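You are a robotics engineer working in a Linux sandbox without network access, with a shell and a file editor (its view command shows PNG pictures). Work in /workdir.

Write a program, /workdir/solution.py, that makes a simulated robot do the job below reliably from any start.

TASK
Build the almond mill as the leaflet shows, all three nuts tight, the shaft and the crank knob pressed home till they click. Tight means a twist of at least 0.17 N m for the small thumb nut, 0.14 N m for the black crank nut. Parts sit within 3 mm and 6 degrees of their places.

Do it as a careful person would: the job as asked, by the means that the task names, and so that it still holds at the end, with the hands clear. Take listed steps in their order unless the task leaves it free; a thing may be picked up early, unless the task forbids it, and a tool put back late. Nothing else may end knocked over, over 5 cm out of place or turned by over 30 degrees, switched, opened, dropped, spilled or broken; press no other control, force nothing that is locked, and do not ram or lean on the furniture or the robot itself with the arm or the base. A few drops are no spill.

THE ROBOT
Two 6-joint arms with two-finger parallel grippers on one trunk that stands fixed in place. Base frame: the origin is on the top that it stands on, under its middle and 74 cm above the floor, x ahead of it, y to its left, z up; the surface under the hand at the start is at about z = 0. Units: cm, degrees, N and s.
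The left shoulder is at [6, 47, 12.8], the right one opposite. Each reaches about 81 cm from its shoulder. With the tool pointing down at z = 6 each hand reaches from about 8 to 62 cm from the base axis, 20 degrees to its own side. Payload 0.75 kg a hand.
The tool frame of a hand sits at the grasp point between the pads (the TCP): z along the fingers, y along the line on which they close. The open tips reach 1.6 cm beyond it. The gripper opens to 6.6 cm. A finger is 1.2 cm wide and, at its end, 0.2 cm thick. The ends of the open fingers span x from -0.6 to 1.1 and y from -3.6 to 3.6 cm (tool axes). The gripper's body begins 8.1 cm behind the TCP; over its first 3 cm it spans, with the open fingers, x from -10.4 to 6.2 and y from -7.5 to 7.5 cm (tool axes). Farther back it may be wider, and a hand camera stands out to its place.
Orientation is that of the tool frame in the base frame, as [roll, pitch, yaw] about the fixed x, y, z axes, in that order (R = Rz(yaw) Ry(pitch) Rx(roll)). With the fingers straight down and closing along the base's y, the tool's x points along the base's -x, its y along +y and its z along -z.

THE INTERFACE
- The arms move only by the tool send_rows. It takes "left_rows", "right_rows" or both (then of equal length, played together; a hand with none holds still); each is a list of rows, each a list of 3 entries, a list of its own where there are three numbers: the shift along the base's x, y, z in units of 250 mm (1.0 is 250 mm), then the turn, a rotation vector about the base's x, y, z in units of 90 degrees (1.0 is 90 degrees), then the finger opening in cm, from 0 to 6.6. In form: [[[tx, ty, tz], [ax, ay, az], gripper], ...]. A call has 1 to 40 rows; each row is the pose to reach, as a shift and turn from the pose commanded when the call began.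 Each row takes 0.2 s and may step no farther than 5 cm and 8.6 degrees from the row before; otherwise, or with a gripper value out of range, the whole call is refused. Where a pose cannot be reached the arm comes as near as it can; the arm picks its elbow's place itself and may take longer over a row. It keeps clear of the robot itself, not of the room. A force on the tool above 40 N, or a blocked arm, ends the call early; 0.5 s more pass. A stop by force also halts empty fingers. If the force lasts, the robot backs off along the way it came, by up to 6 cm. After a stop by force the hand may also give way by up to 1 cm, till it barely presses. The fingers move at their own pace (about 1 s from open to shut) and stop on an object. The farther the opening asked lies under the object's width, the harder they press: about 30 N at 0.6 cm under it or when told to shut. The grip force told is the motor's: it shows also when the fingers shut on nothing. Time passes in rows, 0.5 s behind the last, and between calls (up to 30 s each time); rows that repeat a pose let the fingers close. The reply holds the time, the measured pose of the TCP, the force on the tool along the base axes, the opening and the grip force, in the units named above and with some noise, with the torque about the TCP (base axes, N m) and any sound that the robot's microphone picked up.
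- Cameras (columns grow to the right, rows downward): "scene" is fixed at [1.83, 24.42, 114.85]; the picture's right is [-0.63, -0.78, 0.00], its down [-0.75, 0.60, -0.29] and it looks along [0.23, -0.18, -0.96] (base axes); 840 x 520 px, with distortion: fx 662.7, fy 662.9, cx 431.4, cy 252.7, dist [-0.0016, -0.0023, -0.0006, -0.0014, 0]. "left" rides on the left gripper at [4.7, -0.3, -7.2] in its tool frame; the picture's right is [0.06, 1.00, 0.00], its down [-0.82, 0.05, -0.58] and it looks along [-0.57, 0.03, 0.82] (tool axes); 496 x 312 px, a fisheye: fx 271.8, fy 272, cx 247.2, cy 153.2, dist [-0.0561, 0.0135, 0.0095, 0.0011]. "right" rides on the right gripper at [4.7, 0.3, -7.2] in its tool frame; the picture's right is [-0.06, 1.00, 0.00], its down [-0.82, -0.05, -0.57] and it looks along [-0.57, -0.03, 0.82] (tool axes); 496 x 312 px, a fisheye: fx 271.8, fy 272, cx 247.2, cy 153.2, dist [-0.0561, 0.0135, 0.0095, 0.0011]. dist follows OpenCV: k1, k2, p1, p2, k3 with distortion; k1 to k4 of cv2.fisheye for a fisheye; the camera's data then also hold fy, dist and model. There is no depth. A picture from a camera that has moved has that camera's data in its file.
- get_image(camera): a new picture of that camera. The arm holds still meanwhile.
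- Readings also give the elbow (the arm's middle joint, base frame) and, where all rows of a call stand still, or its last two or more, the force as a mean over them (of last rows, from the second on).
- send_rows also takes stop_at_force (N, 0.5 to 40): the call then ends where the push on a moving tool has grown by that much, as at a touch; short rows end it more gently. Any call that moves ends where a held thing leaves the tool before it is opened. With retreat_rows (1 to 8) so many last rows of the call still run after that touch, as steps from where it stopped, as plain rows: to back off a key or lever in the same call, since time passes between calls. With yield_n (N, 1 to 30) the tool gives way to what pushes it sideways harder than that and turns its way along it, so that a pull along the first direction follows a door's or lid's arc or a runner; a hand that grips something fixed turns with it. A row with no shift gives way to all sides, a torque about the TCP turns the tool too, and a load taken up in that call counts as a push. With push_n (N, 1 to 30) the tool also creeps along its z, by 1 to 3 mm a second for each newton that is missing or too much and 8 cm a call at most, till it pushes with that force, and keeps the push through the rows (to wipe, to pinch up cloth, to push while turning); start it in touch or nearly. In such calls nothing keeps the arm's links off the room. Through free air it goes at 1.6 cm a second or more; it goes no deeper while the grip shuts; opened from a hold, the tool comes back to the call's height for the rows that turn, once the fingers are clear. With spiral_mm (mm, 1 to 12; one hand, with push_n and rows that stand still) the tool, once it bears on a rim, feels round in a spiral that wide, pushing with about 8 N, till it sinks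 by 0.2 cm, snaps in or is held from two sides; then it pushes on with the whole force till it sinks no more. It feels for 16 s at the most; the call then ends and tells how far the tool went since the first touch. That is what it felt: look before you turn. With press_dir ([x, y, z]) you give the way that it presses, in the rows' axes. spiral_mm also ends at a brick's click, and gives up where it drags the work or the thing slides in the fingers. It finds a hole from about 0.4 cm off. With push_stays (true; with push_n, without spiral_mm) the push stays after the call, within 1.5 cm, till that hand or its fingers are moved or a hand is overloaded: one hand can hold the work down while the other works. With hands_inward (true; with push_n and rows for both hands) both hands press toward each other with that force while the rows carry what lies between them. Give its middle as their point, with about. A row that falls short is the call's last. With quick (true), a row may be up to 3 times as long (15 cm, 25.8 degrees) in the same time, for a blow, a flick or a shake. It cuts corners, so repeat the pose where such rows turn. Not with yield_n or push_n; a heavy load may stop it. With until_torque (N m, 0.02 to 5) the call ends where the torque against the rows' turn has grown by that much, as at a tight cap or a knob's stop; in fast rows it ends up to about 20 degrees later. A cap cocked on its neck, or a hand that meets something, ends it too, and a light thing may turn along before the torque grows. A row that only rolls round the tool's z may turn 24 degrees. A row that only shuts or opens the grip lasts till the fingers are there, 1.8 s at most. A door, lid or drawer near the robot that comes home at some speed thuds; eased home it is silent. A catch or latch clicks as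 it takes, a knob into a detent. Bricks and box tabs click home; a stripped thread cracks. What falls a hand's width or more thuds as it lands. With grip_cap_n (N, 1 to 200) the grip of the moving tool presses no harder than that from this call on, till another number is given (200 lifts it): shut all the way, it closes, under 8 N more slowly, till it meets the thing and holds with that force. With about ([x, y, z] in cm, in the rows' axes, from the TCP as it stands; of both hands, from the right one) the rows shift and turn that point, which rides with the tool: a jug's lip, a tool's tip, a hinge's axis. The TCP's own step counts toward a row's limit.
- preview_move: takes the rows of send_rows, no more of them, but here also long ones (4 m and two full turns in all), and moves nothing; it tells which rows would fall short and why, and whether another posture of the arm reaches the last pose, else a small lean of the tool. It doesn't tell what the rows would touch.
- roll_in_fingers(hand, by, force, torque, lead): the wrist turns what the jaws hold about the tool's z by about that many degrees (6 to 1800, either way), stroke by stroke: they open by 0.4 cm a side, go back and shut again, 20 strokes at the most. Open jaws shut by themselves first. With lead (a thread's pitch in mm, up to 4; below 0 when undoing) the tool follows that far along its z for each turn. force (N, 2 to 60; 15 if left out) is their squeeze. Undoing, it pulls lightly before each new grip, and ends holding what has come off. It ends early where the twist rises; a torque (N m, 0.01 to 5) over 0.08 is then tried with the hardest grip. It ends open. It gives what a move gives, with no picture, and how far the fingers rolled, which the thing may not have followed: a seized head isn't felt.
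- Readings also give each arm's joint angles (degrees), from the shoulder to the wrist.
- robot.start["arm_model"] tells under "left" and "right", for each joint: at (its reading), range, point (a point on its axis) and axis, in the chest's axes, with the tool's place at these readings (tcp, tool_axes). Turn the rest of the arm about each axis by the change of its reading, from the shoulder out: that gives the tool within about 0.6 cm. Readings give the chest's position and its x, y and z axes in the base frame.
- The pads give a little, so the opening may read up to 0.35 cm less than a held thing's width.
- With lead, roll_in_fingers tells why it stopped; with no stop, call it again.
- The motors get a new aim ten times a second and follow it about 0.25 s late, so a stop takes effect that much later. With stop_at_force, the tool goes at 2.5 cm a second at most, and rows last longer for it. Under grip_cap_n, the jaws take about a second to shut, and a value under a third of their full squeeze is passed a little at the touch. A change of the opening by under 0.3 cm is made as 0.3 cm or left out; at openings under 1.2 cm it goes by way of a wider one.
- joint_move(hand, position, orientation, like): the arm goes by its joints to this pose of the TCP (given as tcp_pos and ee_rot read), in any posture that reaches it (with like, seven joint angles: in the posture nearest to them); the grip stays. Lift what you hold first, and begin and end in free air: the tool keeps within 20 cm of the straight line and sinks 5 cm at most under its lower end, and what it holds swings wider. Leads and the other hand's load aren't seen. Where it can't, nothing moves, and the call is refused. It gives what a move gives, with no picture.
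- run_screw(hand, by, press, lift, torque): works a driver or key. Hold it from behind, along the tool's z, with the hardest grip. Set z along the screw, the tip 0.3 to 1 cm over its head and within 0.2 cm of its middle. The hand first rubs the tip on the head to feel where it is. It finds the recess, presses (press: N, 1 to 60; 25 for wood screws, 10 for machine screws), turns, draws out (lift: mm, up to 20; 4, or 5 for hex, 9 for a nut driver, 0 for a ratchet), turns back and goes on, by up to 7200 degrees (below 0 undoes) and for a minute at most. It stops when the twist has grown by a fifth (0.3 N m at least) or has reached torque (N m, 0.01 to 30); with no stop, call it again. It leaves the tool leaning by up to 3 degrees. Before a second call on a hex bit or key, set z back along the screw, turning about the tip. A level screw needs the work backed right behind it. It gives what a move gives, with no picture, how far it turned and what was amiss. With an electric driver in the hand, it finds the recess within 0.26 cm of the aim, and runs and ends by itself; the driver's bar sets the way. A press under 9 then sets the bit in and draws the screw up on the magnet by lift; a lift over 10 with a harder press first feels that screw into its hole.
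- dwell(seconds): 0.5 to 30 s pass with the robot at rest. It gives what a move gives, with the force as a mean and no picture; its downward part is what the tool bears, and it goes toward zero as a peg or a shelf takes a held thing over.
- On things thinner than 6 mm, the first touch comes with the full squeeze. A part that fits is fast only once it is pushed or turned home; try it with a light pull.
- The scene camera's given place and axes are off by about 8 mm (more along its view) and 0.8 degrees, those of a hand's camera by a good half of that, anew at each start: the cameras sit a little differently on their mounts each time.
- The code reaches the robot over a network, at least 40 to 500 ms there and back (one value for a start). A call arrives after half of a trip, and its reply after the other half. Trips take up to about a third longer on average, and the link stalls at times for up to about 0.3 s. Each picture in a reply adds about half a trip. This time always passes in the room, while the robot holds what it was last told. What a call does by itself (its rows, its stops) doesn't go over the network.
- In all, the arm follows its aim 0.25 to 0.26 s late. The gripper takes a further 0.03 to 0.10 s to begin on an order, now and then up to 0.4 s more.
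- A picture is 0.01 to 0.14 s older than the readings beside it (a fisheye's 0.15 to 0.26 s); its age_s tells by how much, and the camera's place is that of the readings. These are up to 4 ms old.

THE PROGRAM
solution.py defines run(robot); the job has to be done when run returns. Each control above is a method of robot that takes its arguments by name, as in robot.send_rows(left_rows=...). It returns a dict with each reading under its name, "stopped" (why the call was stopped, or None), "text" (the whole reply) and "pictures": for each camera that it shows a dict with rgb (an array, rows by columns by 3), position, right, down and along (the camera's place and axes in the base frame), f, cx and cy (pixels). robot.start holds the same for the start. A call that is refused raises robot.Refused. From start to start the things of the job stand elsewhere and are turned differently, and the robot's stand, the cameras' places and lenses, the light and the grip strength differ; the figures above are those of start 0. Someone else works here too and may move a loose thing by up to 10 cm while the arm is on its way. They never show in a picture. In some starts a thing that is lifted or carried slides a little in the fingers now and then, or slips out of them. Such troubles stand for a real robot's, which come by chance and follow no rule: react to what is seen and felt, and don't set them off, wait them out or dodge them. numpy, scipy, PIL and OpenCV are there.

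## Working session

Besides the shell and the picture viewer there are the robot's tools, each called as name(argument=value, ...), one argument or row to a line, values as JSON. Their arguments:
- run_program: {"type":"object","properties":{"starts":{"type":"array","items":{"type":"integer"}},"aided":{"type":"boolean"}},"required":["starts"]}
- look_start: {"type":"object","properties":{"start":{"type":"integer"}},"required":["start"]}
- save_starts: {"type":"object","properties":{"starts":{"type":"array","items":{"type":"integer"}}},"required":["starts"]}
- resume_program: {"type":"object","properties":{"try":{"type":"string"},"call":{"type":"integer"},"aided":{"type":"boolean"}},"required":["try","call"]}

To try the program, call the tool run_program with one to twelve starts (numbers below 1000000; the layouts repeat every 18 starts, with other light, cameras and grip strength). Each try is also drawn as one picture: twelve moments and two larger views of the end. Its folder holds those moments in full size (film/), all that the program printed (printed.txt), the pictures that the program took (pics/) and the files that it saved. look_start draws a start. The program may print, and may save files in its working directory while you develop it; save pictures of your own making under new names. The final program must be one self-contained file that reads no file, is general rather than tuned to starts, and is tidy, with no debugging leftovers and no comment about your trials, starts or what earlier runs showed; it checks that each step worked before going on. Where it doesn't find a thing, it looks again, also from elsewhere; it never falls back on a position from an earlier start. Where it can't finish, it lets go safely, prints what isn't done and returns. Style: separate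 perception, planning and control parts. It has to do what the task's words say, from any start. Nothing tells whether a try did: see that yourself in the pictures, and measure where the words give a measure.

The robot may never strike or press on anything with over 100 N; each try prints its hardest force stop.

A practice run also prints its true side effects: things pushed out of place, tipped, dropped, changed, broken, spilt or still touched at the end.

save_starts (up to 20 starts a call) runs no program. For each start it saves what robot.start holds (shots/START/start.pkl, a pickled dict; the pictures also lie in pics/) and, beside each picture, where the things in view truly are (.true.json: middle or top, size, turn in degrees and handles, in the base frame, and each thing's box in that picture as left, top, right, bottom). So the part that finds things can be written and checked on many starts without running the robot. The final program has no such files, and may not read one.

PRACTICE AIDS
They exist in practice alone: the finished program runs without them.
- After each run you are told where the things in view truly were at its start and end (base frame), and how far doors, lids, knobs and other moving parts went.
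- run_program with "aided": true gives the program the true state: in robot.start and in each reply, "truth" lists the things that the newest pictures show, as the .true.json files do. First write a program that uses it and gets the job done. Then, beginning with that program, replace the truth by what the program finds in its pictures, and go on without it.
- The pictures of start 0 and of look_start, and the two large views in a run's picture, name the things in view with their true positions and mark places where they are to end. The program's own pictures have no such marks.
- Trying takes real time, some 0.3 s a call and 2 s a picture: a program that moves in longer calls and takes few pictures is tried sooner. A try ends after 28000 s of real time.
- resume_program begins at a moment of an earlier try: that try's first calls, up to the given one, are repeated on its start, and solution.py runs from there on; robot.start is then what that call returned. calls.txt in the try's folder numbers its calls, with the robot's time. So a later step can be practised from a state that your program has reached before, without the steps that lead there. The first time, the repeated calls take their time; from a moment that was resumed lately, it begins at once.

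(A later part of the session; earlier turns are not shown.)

```bash
cd /workdir/dev; cat src/17_parts.py src/20_view.py
```

```text
@dataclass(frozen=True)
class Grip:
    """A way to hold a part: where the pads meet it, and how the tool stands there."""

    point: tuple
    width: float
    yaw: float = 0.0
    lean: float = 0.0
    spare: float = 1.6

    @property
    def opening(self):
        return min(WIDEST, self.width + self.spare)

    def tool(self, tilt):
        """The tool's pose in the part's axes, tilted about the line on which it closes."""
        sink = 0.6 * np.cos(np.radians(tilt)) + 0.55 * abs(np.sin(np.radians(tilt))) - 0.6
        return (shift(*self.point) @ turn_z(self.yaw) @ turn_x(self.lean) @ shift(z=sink)
                @ turn_y(-tilt) @ DOWN @ shift(*-PAD))


@dataclass(frozen=True)
class Kind:
    """A kind of thing. period: the turn after which it looks the same; 0 if it is round."""

    name: str
    shape: Shape
    period: float = 0
    grips: tuple = ()


def _base_shape():
    front = [(4.3, 4.3), (4.84, 4.3), (4.84, 4.78), (5.76, 4.78), (5.76, 4.3), (6.3, 4.3),
             (6.3, 6.3), (4.3, 6.3)]
    back = front + [(4.3, 5.76), (4.78, 5.76), (4.78, 4.84), (4.3, 4.84)]
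    posts = [Prism(np.array(back if y > 0 else front) * (x, y), 1.6, 6.6)
             for x in (-1, 1) for y in (-1, 1)]
    studs = [Lathe([(0, 6.6), (0.29, 6.6), (0.29, 8.85), (0, 8.85)], a, a) for a in (-5.5, 5.5)]
    return Shape(block(-7.72, 7.72, -7.72, 7.72, 0.35, 1.6), *posts, *studs)


def _drawer_shape():
    walls = [(-4.1, -4.7), (-3.6, -4.7), (-3.6, 5.0), (3.6, 5.0), (3.6, -4.7), (4.1, -4.7),
             (4.1, 5.5), (-4.1, 5.5)]
    return Shape(Prism(walls, 0, 4.0), block(-4.1, 4.1, -5.5, -4.7, 0, 4.7),
                 block(-3.6, 3.6, -4.7, 5.0, 0, 0.5))


def _flanged(bore, neck, neck_height, radius, height):
    return Shape(Lathe([(bore, 0), (neck, 0), (neck, neck_height), (radius, neck_height),
                        (radius, height), (bore, height)]))


def _tube(bore, radius, bottom, top):
    return Lathe([(bore, bottom), (radius, bottom), (radius, top), (bore, top)])


def _both_ways(point, width, yaw=0.0, lean=0.0, spare=1.6):
    return Grip(point, width, yaw, lean, spare), Grip(point, width, yaw + 180, -lean, spare)


BASE = Kind("mill base", _base_shape(), 360)
PANEL = Kind("side panel", Shape(block(-4.7, 4.7, -0.4, 0.4, 0, 5.0)), 180,
             _both_ways((0, 0, 3.8), 0.8, spare=1.3))
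DRAWER = Kind("meal drawer", _drawer_shape(), 360, _both_ways((0, -5.1, 3.8), 0.8))
DECK = Kind("green deck plate",
            Shape(block(-6.7, 6.7, -6.7, 6.7, 0, 1.0,
                        [(5.5, 5.5, 0.33), (-5.5, -5.5, 0.33), (0, 0, 1.85)]),
                  _tube(2.36, 2.89, 1.0, 2.2), _tube(0.42, 0.86, 1.0, 1.6)), 180,
            (Grip((0, 0, 1.8), 5.8, -45),))
THUMB_NUT = Kind("small thumb nut", _flanged(0.3, 0.6, 0.58, 1.23, 1.5),
                 grips=(Grip((-0.3, 0, 1.0), 2.5),))
SHAFT = Kind("mill shaft", Shape(Lathe([(0, 0), (0.39, 0), (0.39, 11.3), (0.28, 11.5), (0, 11.5)])),
             grips=(Grip((0, 0, 4.5), 0.8, spare=2.0),))
CONE = Kind("cone burr",
            Shape(Lathe([(0.44, 0), (1.4, 0), (0.9, 1.2), (0.9, 2.1), (0.44, 2.1)])),
            grips=(Grip((0, 0, 1.9), 1.8),))
RING = Kind("ring burr", Shape(_tube(1.73, 2.28, 0, 2.2)), grips=(Grip((0, 0, 1.95), 4.6),))
WORM = Kind("feed worm",
            Shape(Lathe([(0.44, 0.05), (1.0, 0.05), (1.0, 2.0), (0.85, 2.2), (0.44, 2.2)])),
            grips=(Grip((0, 0, 1.4), 2.0),))
HOPPER = Kind("copper hopper",
              Shape(Lathe([(2.37, 0), (2.68, 0), (2.68, 1.37), (4.6, 4.22), (4.6, 4.8),
                           (4.23, 4.8), (4.23, 4.28), (2.37, 1.41)])),
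              grips=_both_ways((0, 4.42, 4.7), 0.37))
BRIDGE = Kind("black bridge",
              Shape(block(-5.27, 5.27, -1.2, 1.2, 0.58, 1.3, [(0, 0, 0.75)]),
                    block(-5.27, -4.78, -1.2, 1.2, 0, 0.58), block(4.78, 5.27, -1.2, 1.2, 0, 0.58)),
              180, (Grip((0, 0, 1.05), 2.4),))
BUSH = Kind("brass bush", _flanged(0.42, 0.68, 0.8, 1.18, 1.5), grips=(Grip((0, 0, 1.5), 2.4),))
CRANK = Kind("mill crank",
             Shape(_tube(0.43, 1.14, 0, 1.17), block(0.9, 7.75, -0.7, 0.7, 0, 0.68),
                   Lathe([(0, 0.68), (0.34, 0.68), (0.34, 2.25), (0, 2.25)], 6.95)),
             360, _both_ways((2.3, 0, 0.75), 1.4))
SPACER = Kind("copper spacer", Shape(_tube(0.47, 1.08, 0, 0.8)), grips=(Grip((0, 0, 0.75), 2.2),))
CRANK_NUT = Kind("black crank nut", _flanged(0.4, 0.78, 0.58, 1.38, 1.45),
                 grips=(Grip((-0.3, 0, 1.0), 2.8),))
KNOB = Kind("crank knob",
            Shape(Lathe([(0, 0), (1.07, 0), (1.07, 1.6), (1.38, 2.07), (1.38, 3.08), (0.9, 3.6),
                         (0, 3.6)])),
            grips=(Grip((0, 0, 2.55), 2.8),))
RACK = Kind("panel rack",
            Shape(*(block(-3.5, 3.5, a, b, 0, 1.4)
                    for a, b in ((-5.6, -4.53), (-3.47, -0.53), (0.53, 3.47), (4.53, 5.6)))), 180)
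HOLDER = Kind("shaft holder", Shape(_tube(0.48, 1.89, 0, 2.6)))
PEG = Kind("peg rest", Shape(Lathe([(0, 0), (1.6, 0), (1.6, 0.4), (0.33, 0.4), (0.33, 1.15),
                                    (0, 1.15)])))


@dataclass(eq=False)
class Thing:
    """A thing on the table, where it was last seen."""

    kind: Kind
    pose: np.ndarray
    fitted: bool = False

    @property
    def body(self):
        return self.kind.shape, self.pose


# ======================================================================================
# PERCEPTION
# ======================================================================================

EDGE_BINS = 8


@dataclass
class Calibration:
    """How an arm's joints and its camera truly sit, against what is read."""

    kinematics: Kinematics = None
    joints: np.ndarray = field(default_factory=lambda: np.zeros(6))
    mount: np.ndarray = field(default_factory=lambda: np.zeros(6))

    def correction(self, angles):
        """The pose that takes the tool from where it is read to where it is."""
        if self.kinematics is None:
            return np.eye(4)
        forward = self.kinematics.forward
        return forward(angles + self.joints) @ inverse(forward(angles))


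class View:
    """A picture, with the camera's place and, for a hand camera, the hand's state."""

    def __init__(self, picture, calibration, angles=None, read_tool=None, opening=None):
        self.rgb = picture["rgb"]
        self.size = np.array(self.rgb.shape[1::-1])
        self.focal = np.array([picture["f"], picture.get("fy", picture["f"])])
        self.centre = np.array([picture["cx"], picture["cy"]])
        self.distortion = np.array(picture.get("dist", np.zeros(5)), float)
        self.fisheye = picture.get("model") == "fisheye"
        axes = np.array([picture[name] for name in ("right", "down", "along")]).T
        place = picture["position"]
        if read_tool is not None:
            place = apply(read_tool, calibration.kinematics.camera)
        self.read_pose = make_pose(place, Rotation.from_matrix(axes).as_matrix())
        self.angles, self.read_tool, self.opening = angles, read_tool, opening
        self.calibrate(calibration)

    def calibrate(self, calibration):
        correction = calibration.correction(self.angles)
        self.pose = correction @ self.read_pose @ twist(calibration.mount)
        self.eye = self.pose[:3, 3]
        self.tool = None if self.read_tool is None else correction @ self.read_tool

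    def project(self, points):
        local = (points - self.eye) @ self.pose[:3, :3]
        k = self.distortion
        if self.fisheye:
            radius = np.maximum(norm(local[..., :2]), 1e-9)
            angle = np.arctan2(radius, local[..., 2])
            scale = angle * np.polyval([*k[::-1], 1], angle ** 2) / radius
            return local[..., :2] * scale[..., None] * self.focal + self.centre
        flat = local[..., :2] / np.maximum(local[..., 2:], 1e-3)
        square = (flat ** 2).sum(-1, keepdims=True)
        skew = 2 * (flat * k[[3, 2]]).sum(-1, keepdims=True)
        flat = flat * (1 + k[0] * square + k[1] * square ** 2 + skew) + square * k[[3, 2]]
        return flat * self.focal + self.centre

    def local_rays(self, pixels):
        flat = ((np.asarray(pixels, float) - self.centre) / self.focal).reshape(-1, 1, 2)
        lens = cv2.fisheye if self.fisheye else cv2
        flat = lens.undistortPoints(flat, np.eye(3), self.distortion).reshape(-1, 2)
        return unit(np.c_[flat, np.ones(len(flat))])

    def rays(self, pixels):
        return self.local_rays(pixels) @ self.pose[:3, :3].T

    def on_level(self, pixels, z):
        rays = self.rays(pixels)
        return self.eye + rays * ((z - self.eye[2]) / np.minimum(rays[:, 2:], -1e-3))

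    def scale(self, point):
        """Pixels for each cm at that point."""
        return self.focal[0] / norm(point - self.eye)

    def behind_fingers(self, points, margin=0.08):
        hidden = np.zeros(len(points), bool)
        if self.tool is None:
            return hidden
        local = apply(inverse(self.tool), np.vstack([self.eye, points]))
        for side, planes in itertools.product((-1, 1), FINGER_HULLS):
            mirrored = local * (1, side, 1) - (0, self.opening / 2, 0)
            heights = mirrored @ planes[:, :3].T + planes[:, 3] - margin
            slope = heights[1:] - heights[0] + 1e-12
            share = -heights[0] / slope
            enter = np.where(slope < 0, share, 0).max(1)
            leave = np.where(slope > 0, share, 1).min(1)
            hidden |= np.maximum(enter, 0) < np.minimum(leave, 1)
        return hidden

    def shows(self, points, margin=0.08):
        pixels = self.project(points)
        inside = ((pixels > 3) & (pixels < self.size - 4)).all(1)
        return inside & ~self.behind_fingers(points, margin)

    @cached_property
    def clear(self):
        """Mask of the pixels that the fingers leave free."""
        columns, rows = np.meshgrid(*(np.arange(1.5, n, 4) for n in self.size))
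        points = self.eye + 30 * self.rays(np.c_[columns.ravel(), rows.ravel()])
        free = ~self.behind_fingers(points, 0.15).reshape(rows.shape)
        return cv2.resize(free.astype(np.float32), tuple(self.size)) > 0.9

    @cached_property
    def tones(self):
        """Log brightness and two log colour contrasts."""
        smooth = cv2.GaussianBlur(self.rgb.astype(np.float32), (0, 0), 0.7)
        red, green, blue = np.moveaxis(np.log(smooth + 20), 2, 0)
        return np.dstack([(red + green + blue) / 3, red - green, (red + green) / 2 - blue])

    @cached_property
    def gradients(self):
        return [cv2.Scharr(self.tones, cv2.CV_32F, *order) / 32 for order in ((1, 0), (0, 1))]

    @cached_property
    def faint(self):
        """The edge strength that is hardly told from the picture's grain."""
        strength = np.sqrt(sum((g ** 2).sum(2) for g in self.gradients))
        return max(0.012, 3.0 * float(np.percentile(strength[self.clear], 35)))

    @cached_property
    def edge_maps(self):
        """For each direction across an edge, how surely one runs through or by each pixel."""
        gx, gy = self.gradients
        total = (gx ** 2 + gy ** 2).sum(2) + 1e-9
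        maps = []
        for angle in np.arange(EDGE_BINS) * np.pi / EDGE_BINS:
            c, s = float(np.cos(angle)), float(np.sin(angle))
            power = ((c * gx + s * gy) ** 2).sum(2)
            line = np.zeros((5, 5), np.uint8)
            dx, dy = round(2 * c), round(2 * s)
            cv2.line(line, (2 - dx, 2 - dy), (2 + dx, 2 + dy), 1)
            crest = power / (cv2.dilate(power, line) + 1e-9)
            sharp = (np.sqrt(power) - np.sqrt(cv2.erode(power, line))) ** 2
            sure = sharp / (sharp + self.faint ** 2 / 2) * crest ** 2 * (power / total) ** 3
            maps.append(np.maximum(sure, 0.7 * cv2.dilate(sure, np.ones((3, 3), np.uint8))))
        return np.array(maps)

    def edges_across(self, pixels, normals, reach):
        """Offsets along each normal at which edges cross it, and how sure each is."""
        steps = np.arange(-reach - 1, reach + 1.1, 0.5)
        spots = (pixels[:, None] + normals[:, None] * steps[:, None]).astype(np.float32)
        along = (normals[:, None, ::-1] * (1, -1)).astype(np.float32)
        slope = sum(cv2.remap(g, spots + along * k, None, cv2.INTER_CUBIC) * n[:, None, None]
                    for g, n in zip(self.gradients, normals.T) for k in (-1, 0, 1))
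        strength = norm(slope) / 3
        before, here, after = strength[:, :-2], strength[:, 1:-1], strength[:, 2:]
        peak = (here >= before) & (here > after)
        between = (before - after) / np.minimum(before - 2 * here + after, -1e-9) / 4
        sure = here ** 2 / (here ** 2 + (1.5 * self.faint) ** 2)
        return steps[1:-1] + between * peak, sure * peak


@dataclass
class Outline:
    """The edges of a shape that a view shows: in the shape's axes and in the picture."""

    points: np.ndarray
    pixels: np.ndarray
    normals: np.ndarray


def outline(view, shape, pose, others=(), spacing=3.0):
    """The edges in sight; others are (shape, pose) pairs that may stand before them."""
    eye = apply(inverse(pose), view.eye)
    points, directions = shape.edges(eye, spacing / view.scale(apply(pose, shape.middle)))
    placed = apply(pose, points)
    keep = np.flatnonzero(view.shows(placed))
    for body, place in ((shape, pose), *others):
        back = inverse(place)
        keep = keep[~body.hides(apply(back, placed[keep]), apply(back, view.eye))]
    pixels = view.project(placed[keep])
    along = unit(view.project(apply(pose, points[keep] + 0.01 * directions[keep])) - pixels)
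    return Outline(points[keep], pixels, along[:, ::-1] * (1, -1))


def edge_support(view, edges, moves):
    """The share of an outline that lies on edges, for each move (moves x points x 2)."""
    angles = np.arctan2(edges.normals[:, 1], edges.normals[:, 0])
    bins = np.rint(angles / np.pi * EDGE_BINS).astype(int) % EDGE_BINS
    spots = np.clip(np.rint(edges.pixels + moves), 0, view.size - 1).astype(np.int32)
    return view.edge_maps[bins, spots[..., 1], spots[..., 0]].sum(-1) / (len(bins) + 8)


def pixel_motion(view, edges, pose, pivot):
    """How each outline point moves in the picture with the six motions about a pivot."""
    local = apply(inverse(pivot) @ pose, edges.points)
    moved = [apply(pivot @ twist(step), local) for step in np.eye(6) * 1e-3]
    return (view.project(np.array(moved)) - edges.pixels) / 1e-3


@dataclass
class Fit:
    """A pose found in pictures: the share of its edges seen there, and their number."""

    pose: np.ndarray
    support: float
    count: int


def refine(views, shape, pose, freedom, others=(), pivot=None, reach=4.0, carried=False):
    """Draws a shape onto the nearest edges of the views.

    freedom: how far the pose may be off, along and about the axes of the pivot, which is given
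    in the shape's axes. A carried shape's pose is given in the tool's axes.
    """
    pivot = np.eye(4) if pivot is None else pivot
    stiffness = 1 / np.maximum(np.array(freedom, float), 1e-4) ** 2
    total, support, count = np.zeros(6), 0.0, 0
    for widths in ((reach / 2, reach / 3, reach / 4), (1.0, 0.8, 0.7), (0.7, 0.6, 0.6)):
        rows = []
        for view in views:
            placed = view.tool @ pose if carried else pose
            edges = outline(view, shape, placed, others)
            if len(edges.points):
                motion = pixel_motion(view, edges, placed, placed @ pivot)
                rows.append(((motion * edges.normals).sum(2).T,
                             *view.edges_across(edges.pixels, edges.normals, np.ceil(reach))))
        if not rows:
            return Fit(pose, 0.0, 0)
        slopes, offsets, sure = (np.vstack(column) for column in zip(*rows))
        step = np.zeros(6)
        for width in np.repeat(widths, 3):
            belief = sure * np.exp(-0.5 * ((offsets - (slopes @ step)[:, None]) / width) ** 2)
            seen = belief.sum(1)
            aim = (belief * offsets).sum(1) / (seen + 1e-9)
            weighted = slopes.T * (seen / (seen + 0.25))
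            step = np.linalg.solve(weighted @ slopes + np.diag(stiffness),
                                   weighted @ aim - stiffness * total)
        pose = pose @ pivot @ twist(step) @ inverse(pivot)
        total += step
        near = np.abs(offsets - (slopes @ step)[:, None]) < 1.1
        count = len(slopes)
        support = float((sure * near).max(1).sum() / (count + 8))
    return Fit(pose, support, count)


def search(views, shape, poses, offsets, others=(), carried=False, keep=1):
    """The best few of the poses, each shifted by its best offset, with their support."""
    found = []
    for pose in poses:
        support, weight = np.zeros(len(offsets)), 1e-9
        for view in views:
            frame = view.tool if carried else np.eye(4)
            edges = outline(view, shape, frame @ pose, others, spacing=4.0)
            if len(edges.points):
                pivot = frame @ shift(*pose[:3, 3])
                moves = np.tensordot(offsets, pixel_motion(view, edges, frame @ pose, pivot)[:3], 1)
                support += edge_support(view, edges, moves) * len(edges.points)
                weight += len(edges.points)
        for _ in range(keep):
            best = support.argmax()
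            found.append((support[best] / weight, shift(*offsets[best]) @ pose))
            support[norm(offsets - offsets[best]) < 0.25] = 0
    return sorted(found, key=lambda entry: -entry[0])[:keep]


def offsets_within(step, x=0.0, y=0.0, z=0.0):
    axes = [np.arange(-round(reach / step), round(reach / step) + 1) * step for reach in (x, y, z)]
    return np.array(np.meshgrid(*axes)).reshape(3, -1).T


def locate(views, shape, pose, within, turn=0.0, others=(), lift=0.03, lean=0.05):
    """Finds a standing shape within some cm and some degrees of a pose."""
    step = 1.5 / max(view.scale(pose[:3, 3]) for view in views)
    count = int(np.ceil(np.radians(turn) * shape.radius / step / 2.5))
    poses = [pose @ turn_z(yaw) for yaw in np.linspace(-turn, turn, 2 * count + 1)]
    found = search(views, shape, poses, offsets_within(step, within, within), others, keep=2)
    freedom = (1, 1, lift, lean, lean, 5 if turn else 0)
    fits = [refine(views, shape, guess, freedom, others) for _, guess in found]
    return max(fits, key=lambda fit: fit.support)
```

```bash
cd /workdir/dev; cat src/22_calibrate.py src/30_plan.py src/40_control.py
```

```text
def finger_distances(views):
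    """Each pixel's distance from the fingers' outline, at three times the pictures' size."""
    grey = np.percentile([view.rgb.mean(2) for view in views], 70, axis=0).astype(np.uint8)
    grey = cv2.resize(grey, None, fx=3, fy=3, interpolation=cv2.INTER_CUBIC)
    free = cv2.threshold(grey, 0, 1, cv2.THRESH_OTSU)[1]
    outside, inside = (cv2.distanceTransform(mask, cv2.DIST_L2, 0) for mask in (free, 1 - free))
    return cv2.GaussianBlur(outside - inside, (0, 0), 2) / 3


def finger_misfit(view, distances):
    points = np.vstack([np.linspace(*edge, 8)[1:-1] for edge in FINGER_EDGES])
    pixels = view.project(apply(view.tool, both_fingers(points, view.opening)))
    return map_coordinates(distances, 3 * pixels.T[::-1] + 1, order=1, mode="nearest", output=float)


def shared_features(views):
    """Features that pairs of views share: the views' numbers, and the ray in each camera."""
    sift = cv2.SIFT_create(contrastThreshold=0.015, enable_precise_upscale=True)
    features, numbers, rays = {}, [], []
    for number, view in enumerate(views):
        mask = cv2.erode(view.clear.astype(np.uint8), np.ones((9, 9), np.uint8))
        spots, looks = sift.detectAndCompute(cv2.cvtColor(view.rgb, cv2.COLOR_RGB2GRAY), mask)
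        fine = [index for index, spot in enumerate(spots) if spot.size < 9]
        if len(fine) > 15:
            features[number] = (view.local_rays([spots[index].pt for index in fine]),
                                unit(np.sqrt(looks[fine])))
    for pair in itertools.combinations(features, 2):
        (first, first_looks), (second, second_looks) = (features[number] for number in pair)
        unlike = 1 - first_looks @ second_looks.T
        match, least = unlike.argmin(1), np.partition(unlike, 1, axis=1)
        good = (least[:, 0] < 0.65 * least[:, 1]) & (unlike.argmin(0)[match] == range(len(match)))
        both = np.stack([first[good], second[match[good]]], 1)
        if len(both) >= 14:
            flat = (both[..., :2] / both[..., 2:]).swapaxes(0, 1).copy()
            agree = cv2.findEssentialMat(*flat, np.eye(3), cv2.RANSAC, 0.999, 0.004)[1]
            if agree is not None and agree.sum() >= max(14, len(both) / 3):
                rays.extend(both[agree.ravel() > 0])
                numbers += [pair] * int(agree.sum())
    return np.array(numbers, int).reshape(-1, 2), np.array(rays).reshape(-1, 2, 3)


def feature_misfit(views, numbers, rays):
    """By how many pixels the two rays to each shared feature miss one another."""
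    poses = np.array([view.pose for view in views])[numbers]
    first, second = np.einsum("nkij,nkj->kni", poses[..., :3, :3], rays)
    across = poses[:, 1, :3, 3] - poses[:, 0, :3, 3]
    planes = np.cross(across, first), np.cross(across, second)
    return views[0].focal[0] * (planes[0] * second).sum(1) / np.hypot(*map(norm, planes))


def robust_fit(misfit, values, spread, widths):
    """Values, expected within a spread of zero, that leave the least misfit but for outliers."""
    for width in widths:
        errors = misfit(values)
        slopes = np.array([(misfit(values + step) - errors) / 1e-3
                           for step in 1e-3 * np.eye(len(values))]).T
        step = np.zeros(len(values))
        for _ in range(4):
            weighted = slopes.T / (1 + ((errors + slopes @ step) / width) ** 2) ** 1.5
            step = -np.linalg.solve(weighted @ slopes + np.diag(spread ** -2.0),
                                    weighted @ errors + values / spread ** 2)
        values = values + step
    return values, misfit(values)


def calibrate(calibrations, views):
    """Fits each arm's calibration to its views; tells how many shared features bear it out."""
    distances = {hand: finger_distances(views[hand]) for hand in HANDS}
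    every = [view for hand in HANDS for view in views[hand]]

    def fingers(values):
        for hand, (joints, mount) in zip(HANDS, values.reshape(2, 2, 6)):
            calibrations[hand].joints, calibrations[hand].mount = joints, mount
            for view in views[hand]:
                view.calibrate(calibrations[hand])
        return np.concatenate([finger_misfit(views[hand][0], distances[hand]) for hand in HANDS])

    def everything(values):
        return np.r_[fingers(values), feature_misfit(every, *features)]

    spread = np.tile(np.repeat([1.2, 1.2, 0.5, 0.5], 3), 2)
    values, _ = robust_fit(fingers, np.zeros(24), spread, (30, 15, 8, 4, 2, 1))
    features = shared_features(every)
    _, errors = robust_fit(everything, values, spread, (30, 15, 8, 4, 2, 1, 0.7, 0.7))
    return int((np.abs(feature_misfit(every, *features)) < 1).sum())

# ======================================================================================
# PLANNING
# ======================================================================================

FARTHEST = 0.985
MAST_RADIUS = 5.5


@dataclass
class Choice:
    """A grip with its tilt, the tool's pose for it, and how much speaks against it."""

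    cost: float
    hand: str
    grip: Grip
    tilt: float
    tool: np.ndarray


class Planner:
    """Chooses grips, places and ways that the arms reach and that touch nothing."""

    def __init__(self, kinematics, things):
        self.kinematics, self.things = kinematics, things
        self.clutter = lambda points: np.zeros(len(points))

    def posture_cost(self, hand, tool):
        arm = self.kinematics[hand]
        angles = arm.solve(tool)
        if angles is None:
            return np.inf
        room = np.minimum(angles - arm.limits[:, 0], arm.limits[:, 1] - angles)
        stretch = norm(tool[:3, 3] - tool[:3, 2] * arm.hand - arm.shoulder) / (arm.upper + arm.fore)
        if room.min() < 5 or stretch > FARTHEST or angles[4] < 15 or abs(angles[3]) > 100:
            return np.inf
        elbow_out = abs(arm.elbow(angles)[1]) - abs(arm.shoulder[1])
        return (max(0, stretch - 0.95) * 30 + max(0, 35 - angles[4]) / 20
                + max(0, 20 - room.min()) / 15 + abs(angles[5]) / 400 + abs(angles[3]) / 200
                + max(0, elbow_out - 8) ** 2 / 4)

    def contact_cost(self, points, margin, ignored=()):
        """Grows as the points come nearer than the margin to a thing or to the mast."""
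        gaps = [norm(points[:, :2]).min() - MAST_RADIUS]
        for thing in self.things:
            shape, pose = thing.body
            near = norm(points[:, :2] - pose[:2, 3]) < shape.radius + margin + 1
            if near.any() and thing not in ignored:
                gaps.append(shape.clearance(apply(inverse(pose), points[near])).min())
        return float(np.sum(np.maximum(0, 1 - np.array(gaps) / margin) ** 2))

    def tool_cost(self, hand, tool, opening, rise, ignored=()):
        """What speaks against a tool pose and against the way straight up from it."""
        cost = max(self.posture_cost(hand, tool), self.posture_cost(hand, raised(tool, rise)))
        if not np.isfinite(cost):
            return cost
        body, fingers = apply(tool, HAND_POINTS), apply(tool, both_fingers(FINGER_POINTS, opening))
        return (cost + 6 * self.contact_cost(body, 1.5) + 6 * max(0, 1.5 - body[:, 2].min()) ** 2
                + 3 * self.contact_cost(fingers, 0.8, ignored)
                + 6 * self.clutter(np.vstack([body, fingers])).max())

    def best_turn(self, hand, kind, pose, held, opening, rise, ignored=(), liking=None):
        """The best tool pose, with its cost, among the turns that leave a part looking alike."""
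        options = []
        for yaw in np.arange(0, 360, kind.period or 15):
            tool = pose @ turn_z(yaw) @ held
            cost = self.tool_cost(hand, tool, opening, rise, ignored)
            options.append((cost + (liking(tool) if liking else 0), tool))
        return min(options, key=lambda option: option[0])

    def transfer(self, hand, thing, goal, rise, tilts, pick_rise=4.0):
        """The best grip with which one hand takes a thing from its place to a goal."""
        best = Choice(np.inf, hand, None, 0, None)
        for tilt, grip in itertools.product(tilts, thing.kind.grips):
            cost = abs(tilt) / 20
            if cost < best.cost:
                held = grip.tool(tilt)
                taking, tool = self.best_turn(hand, thing.kind, thing.pose, held, grip.opening,
                                              pick_rise, [thing])
                cost += taking
            if cost < best.cost:
                cost += self.best_turn(hand, thing.kind, goal, held, grip.width + 0.8, rise,
                                       [thing])[0]
            if cost < best.cost:
                best = Choice(cost, hand, grip, tilt, tool)
        return best

    def within_reach(self, hand, tool):
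        """The pose, drawn level toward the shoulder as far as the arm's length demands."""
        arm = self.kinematics[hand]
        wrist = tool[:3, 3] - tool[:3, 2] * arm.hand - arm.shoulder
        allowed = np.sqrt(max((FARTHEST * (arm.upper + arm.fore)) ** 2 - wrist[2] ** 2, 1))
        return shift(*unit(wrist[:2]) * min(0, allowed - norm(wrist[:2]))) @ tool

    def route(self, hand, start, end, opening, load=None, ignored=()):
        """Poses that lead up, across and down; load: points carried, in the tool's axes."""
        arm = self.kinematics[hand]
        points = np.vstack([HAND_POINTS[::3], both_fingers(FINGER_POINTS[::2], opening)]
                           + ([] if load is None else [load]))
        options = []
        lowest = min(start[2, 3], end[2, 3])
        for level in np.arange(lowest, max(lowest + 4, 36), 2.5):
            ends = [[self.within_reach(hand, raised(pose, rise))
                     for rise in np.linspace(0, max(0, level - pose[2, 3]), 6)]
                    for pose in (start, end)]
            first, last = (arm.solve(column[-1]) for column in ends)
            count = int(np.abs((last - first) * (1, 1, 1, 0.5, 0.5, 0.3)).max() / 2.5) + 3
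            across = [arm.forward(angles) for angles in np.linspace(first, last, count)]
            swept = np.vstack([apply(pose, points) for pose in across])
            cost = (self.contact_cost(swept, 3.0, ignored) + self.clutter(swept).max()
                    + max(0, 3 - swept[:, 2].min()))
            options.append((cost + 0.004 * level, ends[0] + across + ends[1][::-1]))
            if cost < 0.01:
                break
        return min(options, key=lambda option: option[0])[1]


# ======================================================================================
# CONTROL
# ======================================================================================

# Half the angle through which each joint's aim moves before its friction gives way.
JOINT_PLAY = np.array([0.28, 0.45, 0.3, 0.1, 0.03, 0.2])
# Degrees by which shoulder and elbow give way for each cm that the wrist lies out from them.
JOINT_SAG = 0.0215


class Setback(Exception):
    """A step that did not work out."""


class Link:
    """The robot, with its newest readings."""

    def __init__(self, robot):
        self.robot, self.readings = robot, dict(robot.start)
        self.replies = []

    def call(self, control, **arguments):
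        try:
            reply = getattr(self.robot, control)(**arguments)
        except self.robot.Refused as refusal:
            raise Setback(f"the robot refused {control}: {refusal}") from refusal
        self.readings.update(reply)
        self.replies.append(reply["text"])
        return reply


class Arm:
    """Moves one hand to true poses, allowing for its calibration, its sag and its friction."""

    def __init__(self, link, hand):
        self.link, self.hand = link, hand
        start = link.readings
        self.kinematics = Kinematics(start["arm_model"][hand], np.array(start["chest position"]))
        self.calibration = Calibration(self.kinematics)
        self.ordered_opening = WIDEST
        self.lead, self.bias = np.zeros(6), np.zeros(6)
        self.order, self.anchored = self._order_for(self.angles), False

    def _reading(self, name):
        return np.array(self.link.readings[f"{self.hand}_{name}"], float)

    @property
    def opening(self):
        return float(self._reading("gripper_width"))

    @property
    def force(self):
        return self._reading("wrist_force")

    @property
    def torque(self):
        return float(self._reading("ft_torque")[2])

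    @property
    def read_angles(self):
        return self.kinematics.angles(self._reading("joint angles"))

    @property
    def read_tool(self):
        return make_pose(self._reading("tcp_pos"),
                         self.kinematics.forward(self.read_angles)[:3, :3])

    @property
    def tool(self):
        return self.calibration.correction(self.read_angles) @ self.read_tool

    @property
    def angles(self):
        return self.angles_for(self.tool)

    def angles_for(self, pose):
        angles = self.kinematics.solve(pose)
        if angles is None:
            raise Setback(f"a pose lies beyond the {self.hand} arm's reach")
        return angles

    def look(self):
        picture = self.link.call("get_image", camera=self.hand)["pictures"][self.hand]
        return View(picture, self.calibration, self.read_angles, self.read_tool, self.opening)

    def _order_for(self, aim):
        """The angles to command so that joints without friction would rest at the aim."""
        arm = self.kinematics
        fore = arm.fore * np.sin(np.radians(aim[1] + aim[2]))
        upper = arm.upper * np.sin(np.radians(aim[1] + arm.crook))
        sag = JOINT_SAG * np.array([0, upper + fore, fore, 0, 0, 0])
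        return aim + self.bias - sag - self.calibration.joints

    @property
    def aim(self):
        angles = self.angles
        return angles + self.order - self._order_for(angles)

    def anchor(self):
        """Commands the present pose outright, so that rows start from a known one."""
        pose = self.kinematics.forward(self.order)
        self.link.call("joint_move", hand=self.hand, position=pose[:3, 3].tolist(),
                       orientation=Rotation.from_matrix(pose[:3, :3]).as_euler("xyz", True).tolist(),
                       like=self._reading("joint angles").tolist())
        self.anchored = True

    def play(self, aims, openings=None, touching=False, **options):
        """Sends a row for each set of joint aims; tells why they were stopped, if they were.

        Unless the tool is touching something, what it falls short by is made up for next time.
        """
        forward = self.kinematics.forward
        before, steps = self.angles, np.diff([self.aim, *aims], axis=0)
        if openings is None:
            openings = [self.ordered_opening] * len(aims)
        self.ordered_opening = openings[-1]
        for first in range(0, len(aims), 40):
            origin = forward(self.order)
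            orders = [self._order_for(aim) for aim in aims[first:first + 40]]
            rows = [[((pose[:3, 3] - origin[:3, 3]) / 25).tolist(),
                     (rotation_between(origin, pose) / 90).tolist(), float(opening)]
                    for pose, opening in zip(map(forward, orders), openings[first:])]
            reply = self.link.call("send_rows", **{f"{self.hand}_rows": rows}, **options)
            self.order = orders[-1]
            if reply["stopped"] or "push_n" in options:
                self.lead = np.zeros(6)
                self.order, self.anchored = self._order_for(self.angles), False
                return reply["stopped"]
        for step in steps:
            self.lead = np.clip(self.lead + step, -JOINT_PLAY, JOINT_PLAY)
        lag = aims[-1] - self.angles
        stuck = np.abs(self.angles - before) < 0.25
        self.lead[stuck] = np.clip(lag, -JOINT_PLAY, JOINT_PLAY)[stuck]
        if not touching:
            self.bias = np.clip(self.bias + lag - self.lead, -3, 3)
        return None

    def stay(self, rows=1, **options):
        return self.play([self.aim] * rows, **options)

    def past_friction(self, path):
        """Aims with which the joints follow a path of angles even where they turn back."""
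        aims, lead = [], self.lead
        for angles, step in zip(path, np.diff([self.angles, *path], axis=0)):
            lead = lead + np.clip(np.abs(step) / 0.12, 0, 1) * (np.sign(step) * JOINT_PLAY - lead)
            aims.append(angles + lead)
        return aims

    def follow(self, way, pace=3.8, swing=7.5, rest=0, **options):
        """Moves along poses by at most pace cm and swing degrees a row, easing in and out."""
        way = [self.tool, *way]
        rows = [max(norm(b[:3, 3] - a[:3, 3]) / pace, norm(rotation_between(a, b)) / swing, 1e-6)
                for a, b in zip(way, way[1:])]
        marks = np.r_[0, np.cumsum(rows)]
        steps = np.ones(int(np.ceil(marks[-1])))
        if marks[-1] * pace > 3:
            steps = np.r_[0.4, steps, 0.5, 0.2]
        spots = np.interp(np.cumsum(steps) / steps.sum() * marks[-1], marks, np.arange(len(way)))
        legs = np.minimum(spots.astype(int), len(way) - 2)
        path = [self.angles_for(blend(way[leg], way[leg + 1], spot - leg))
                for leg, spot in zip(legs, spots)]
        aims = self.past_friction(path)
        return self.play(aims + aims[-1:] * rest, **options)

    def move(self, target, pace=1.5, rest=1, **options):
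        return self.follow([target], pace, 5, rest, **options)

    def descend(self, target, across=0.08, along=0.1):
        """Comes down on a pose in ever shorter steps, correcting with each, and never rises."""
        for height in (2.0, 0.9, 0.35, 0, 0, 0):
            above = self.tool[2, 3] - target[2, 3]
            if above < along and flat_distance(self.tool, target) < across:
                return True
            if above > height + 0.2 or height == 0:
                if self.move(raised(target, min(height, above))):
                    break
        return False

    def set_opening(self, opening, **options):
        self.ordered_opening = float(np.clip(opening, 0, WIDEST))
        self.stay(2, touching=True, **options)
```

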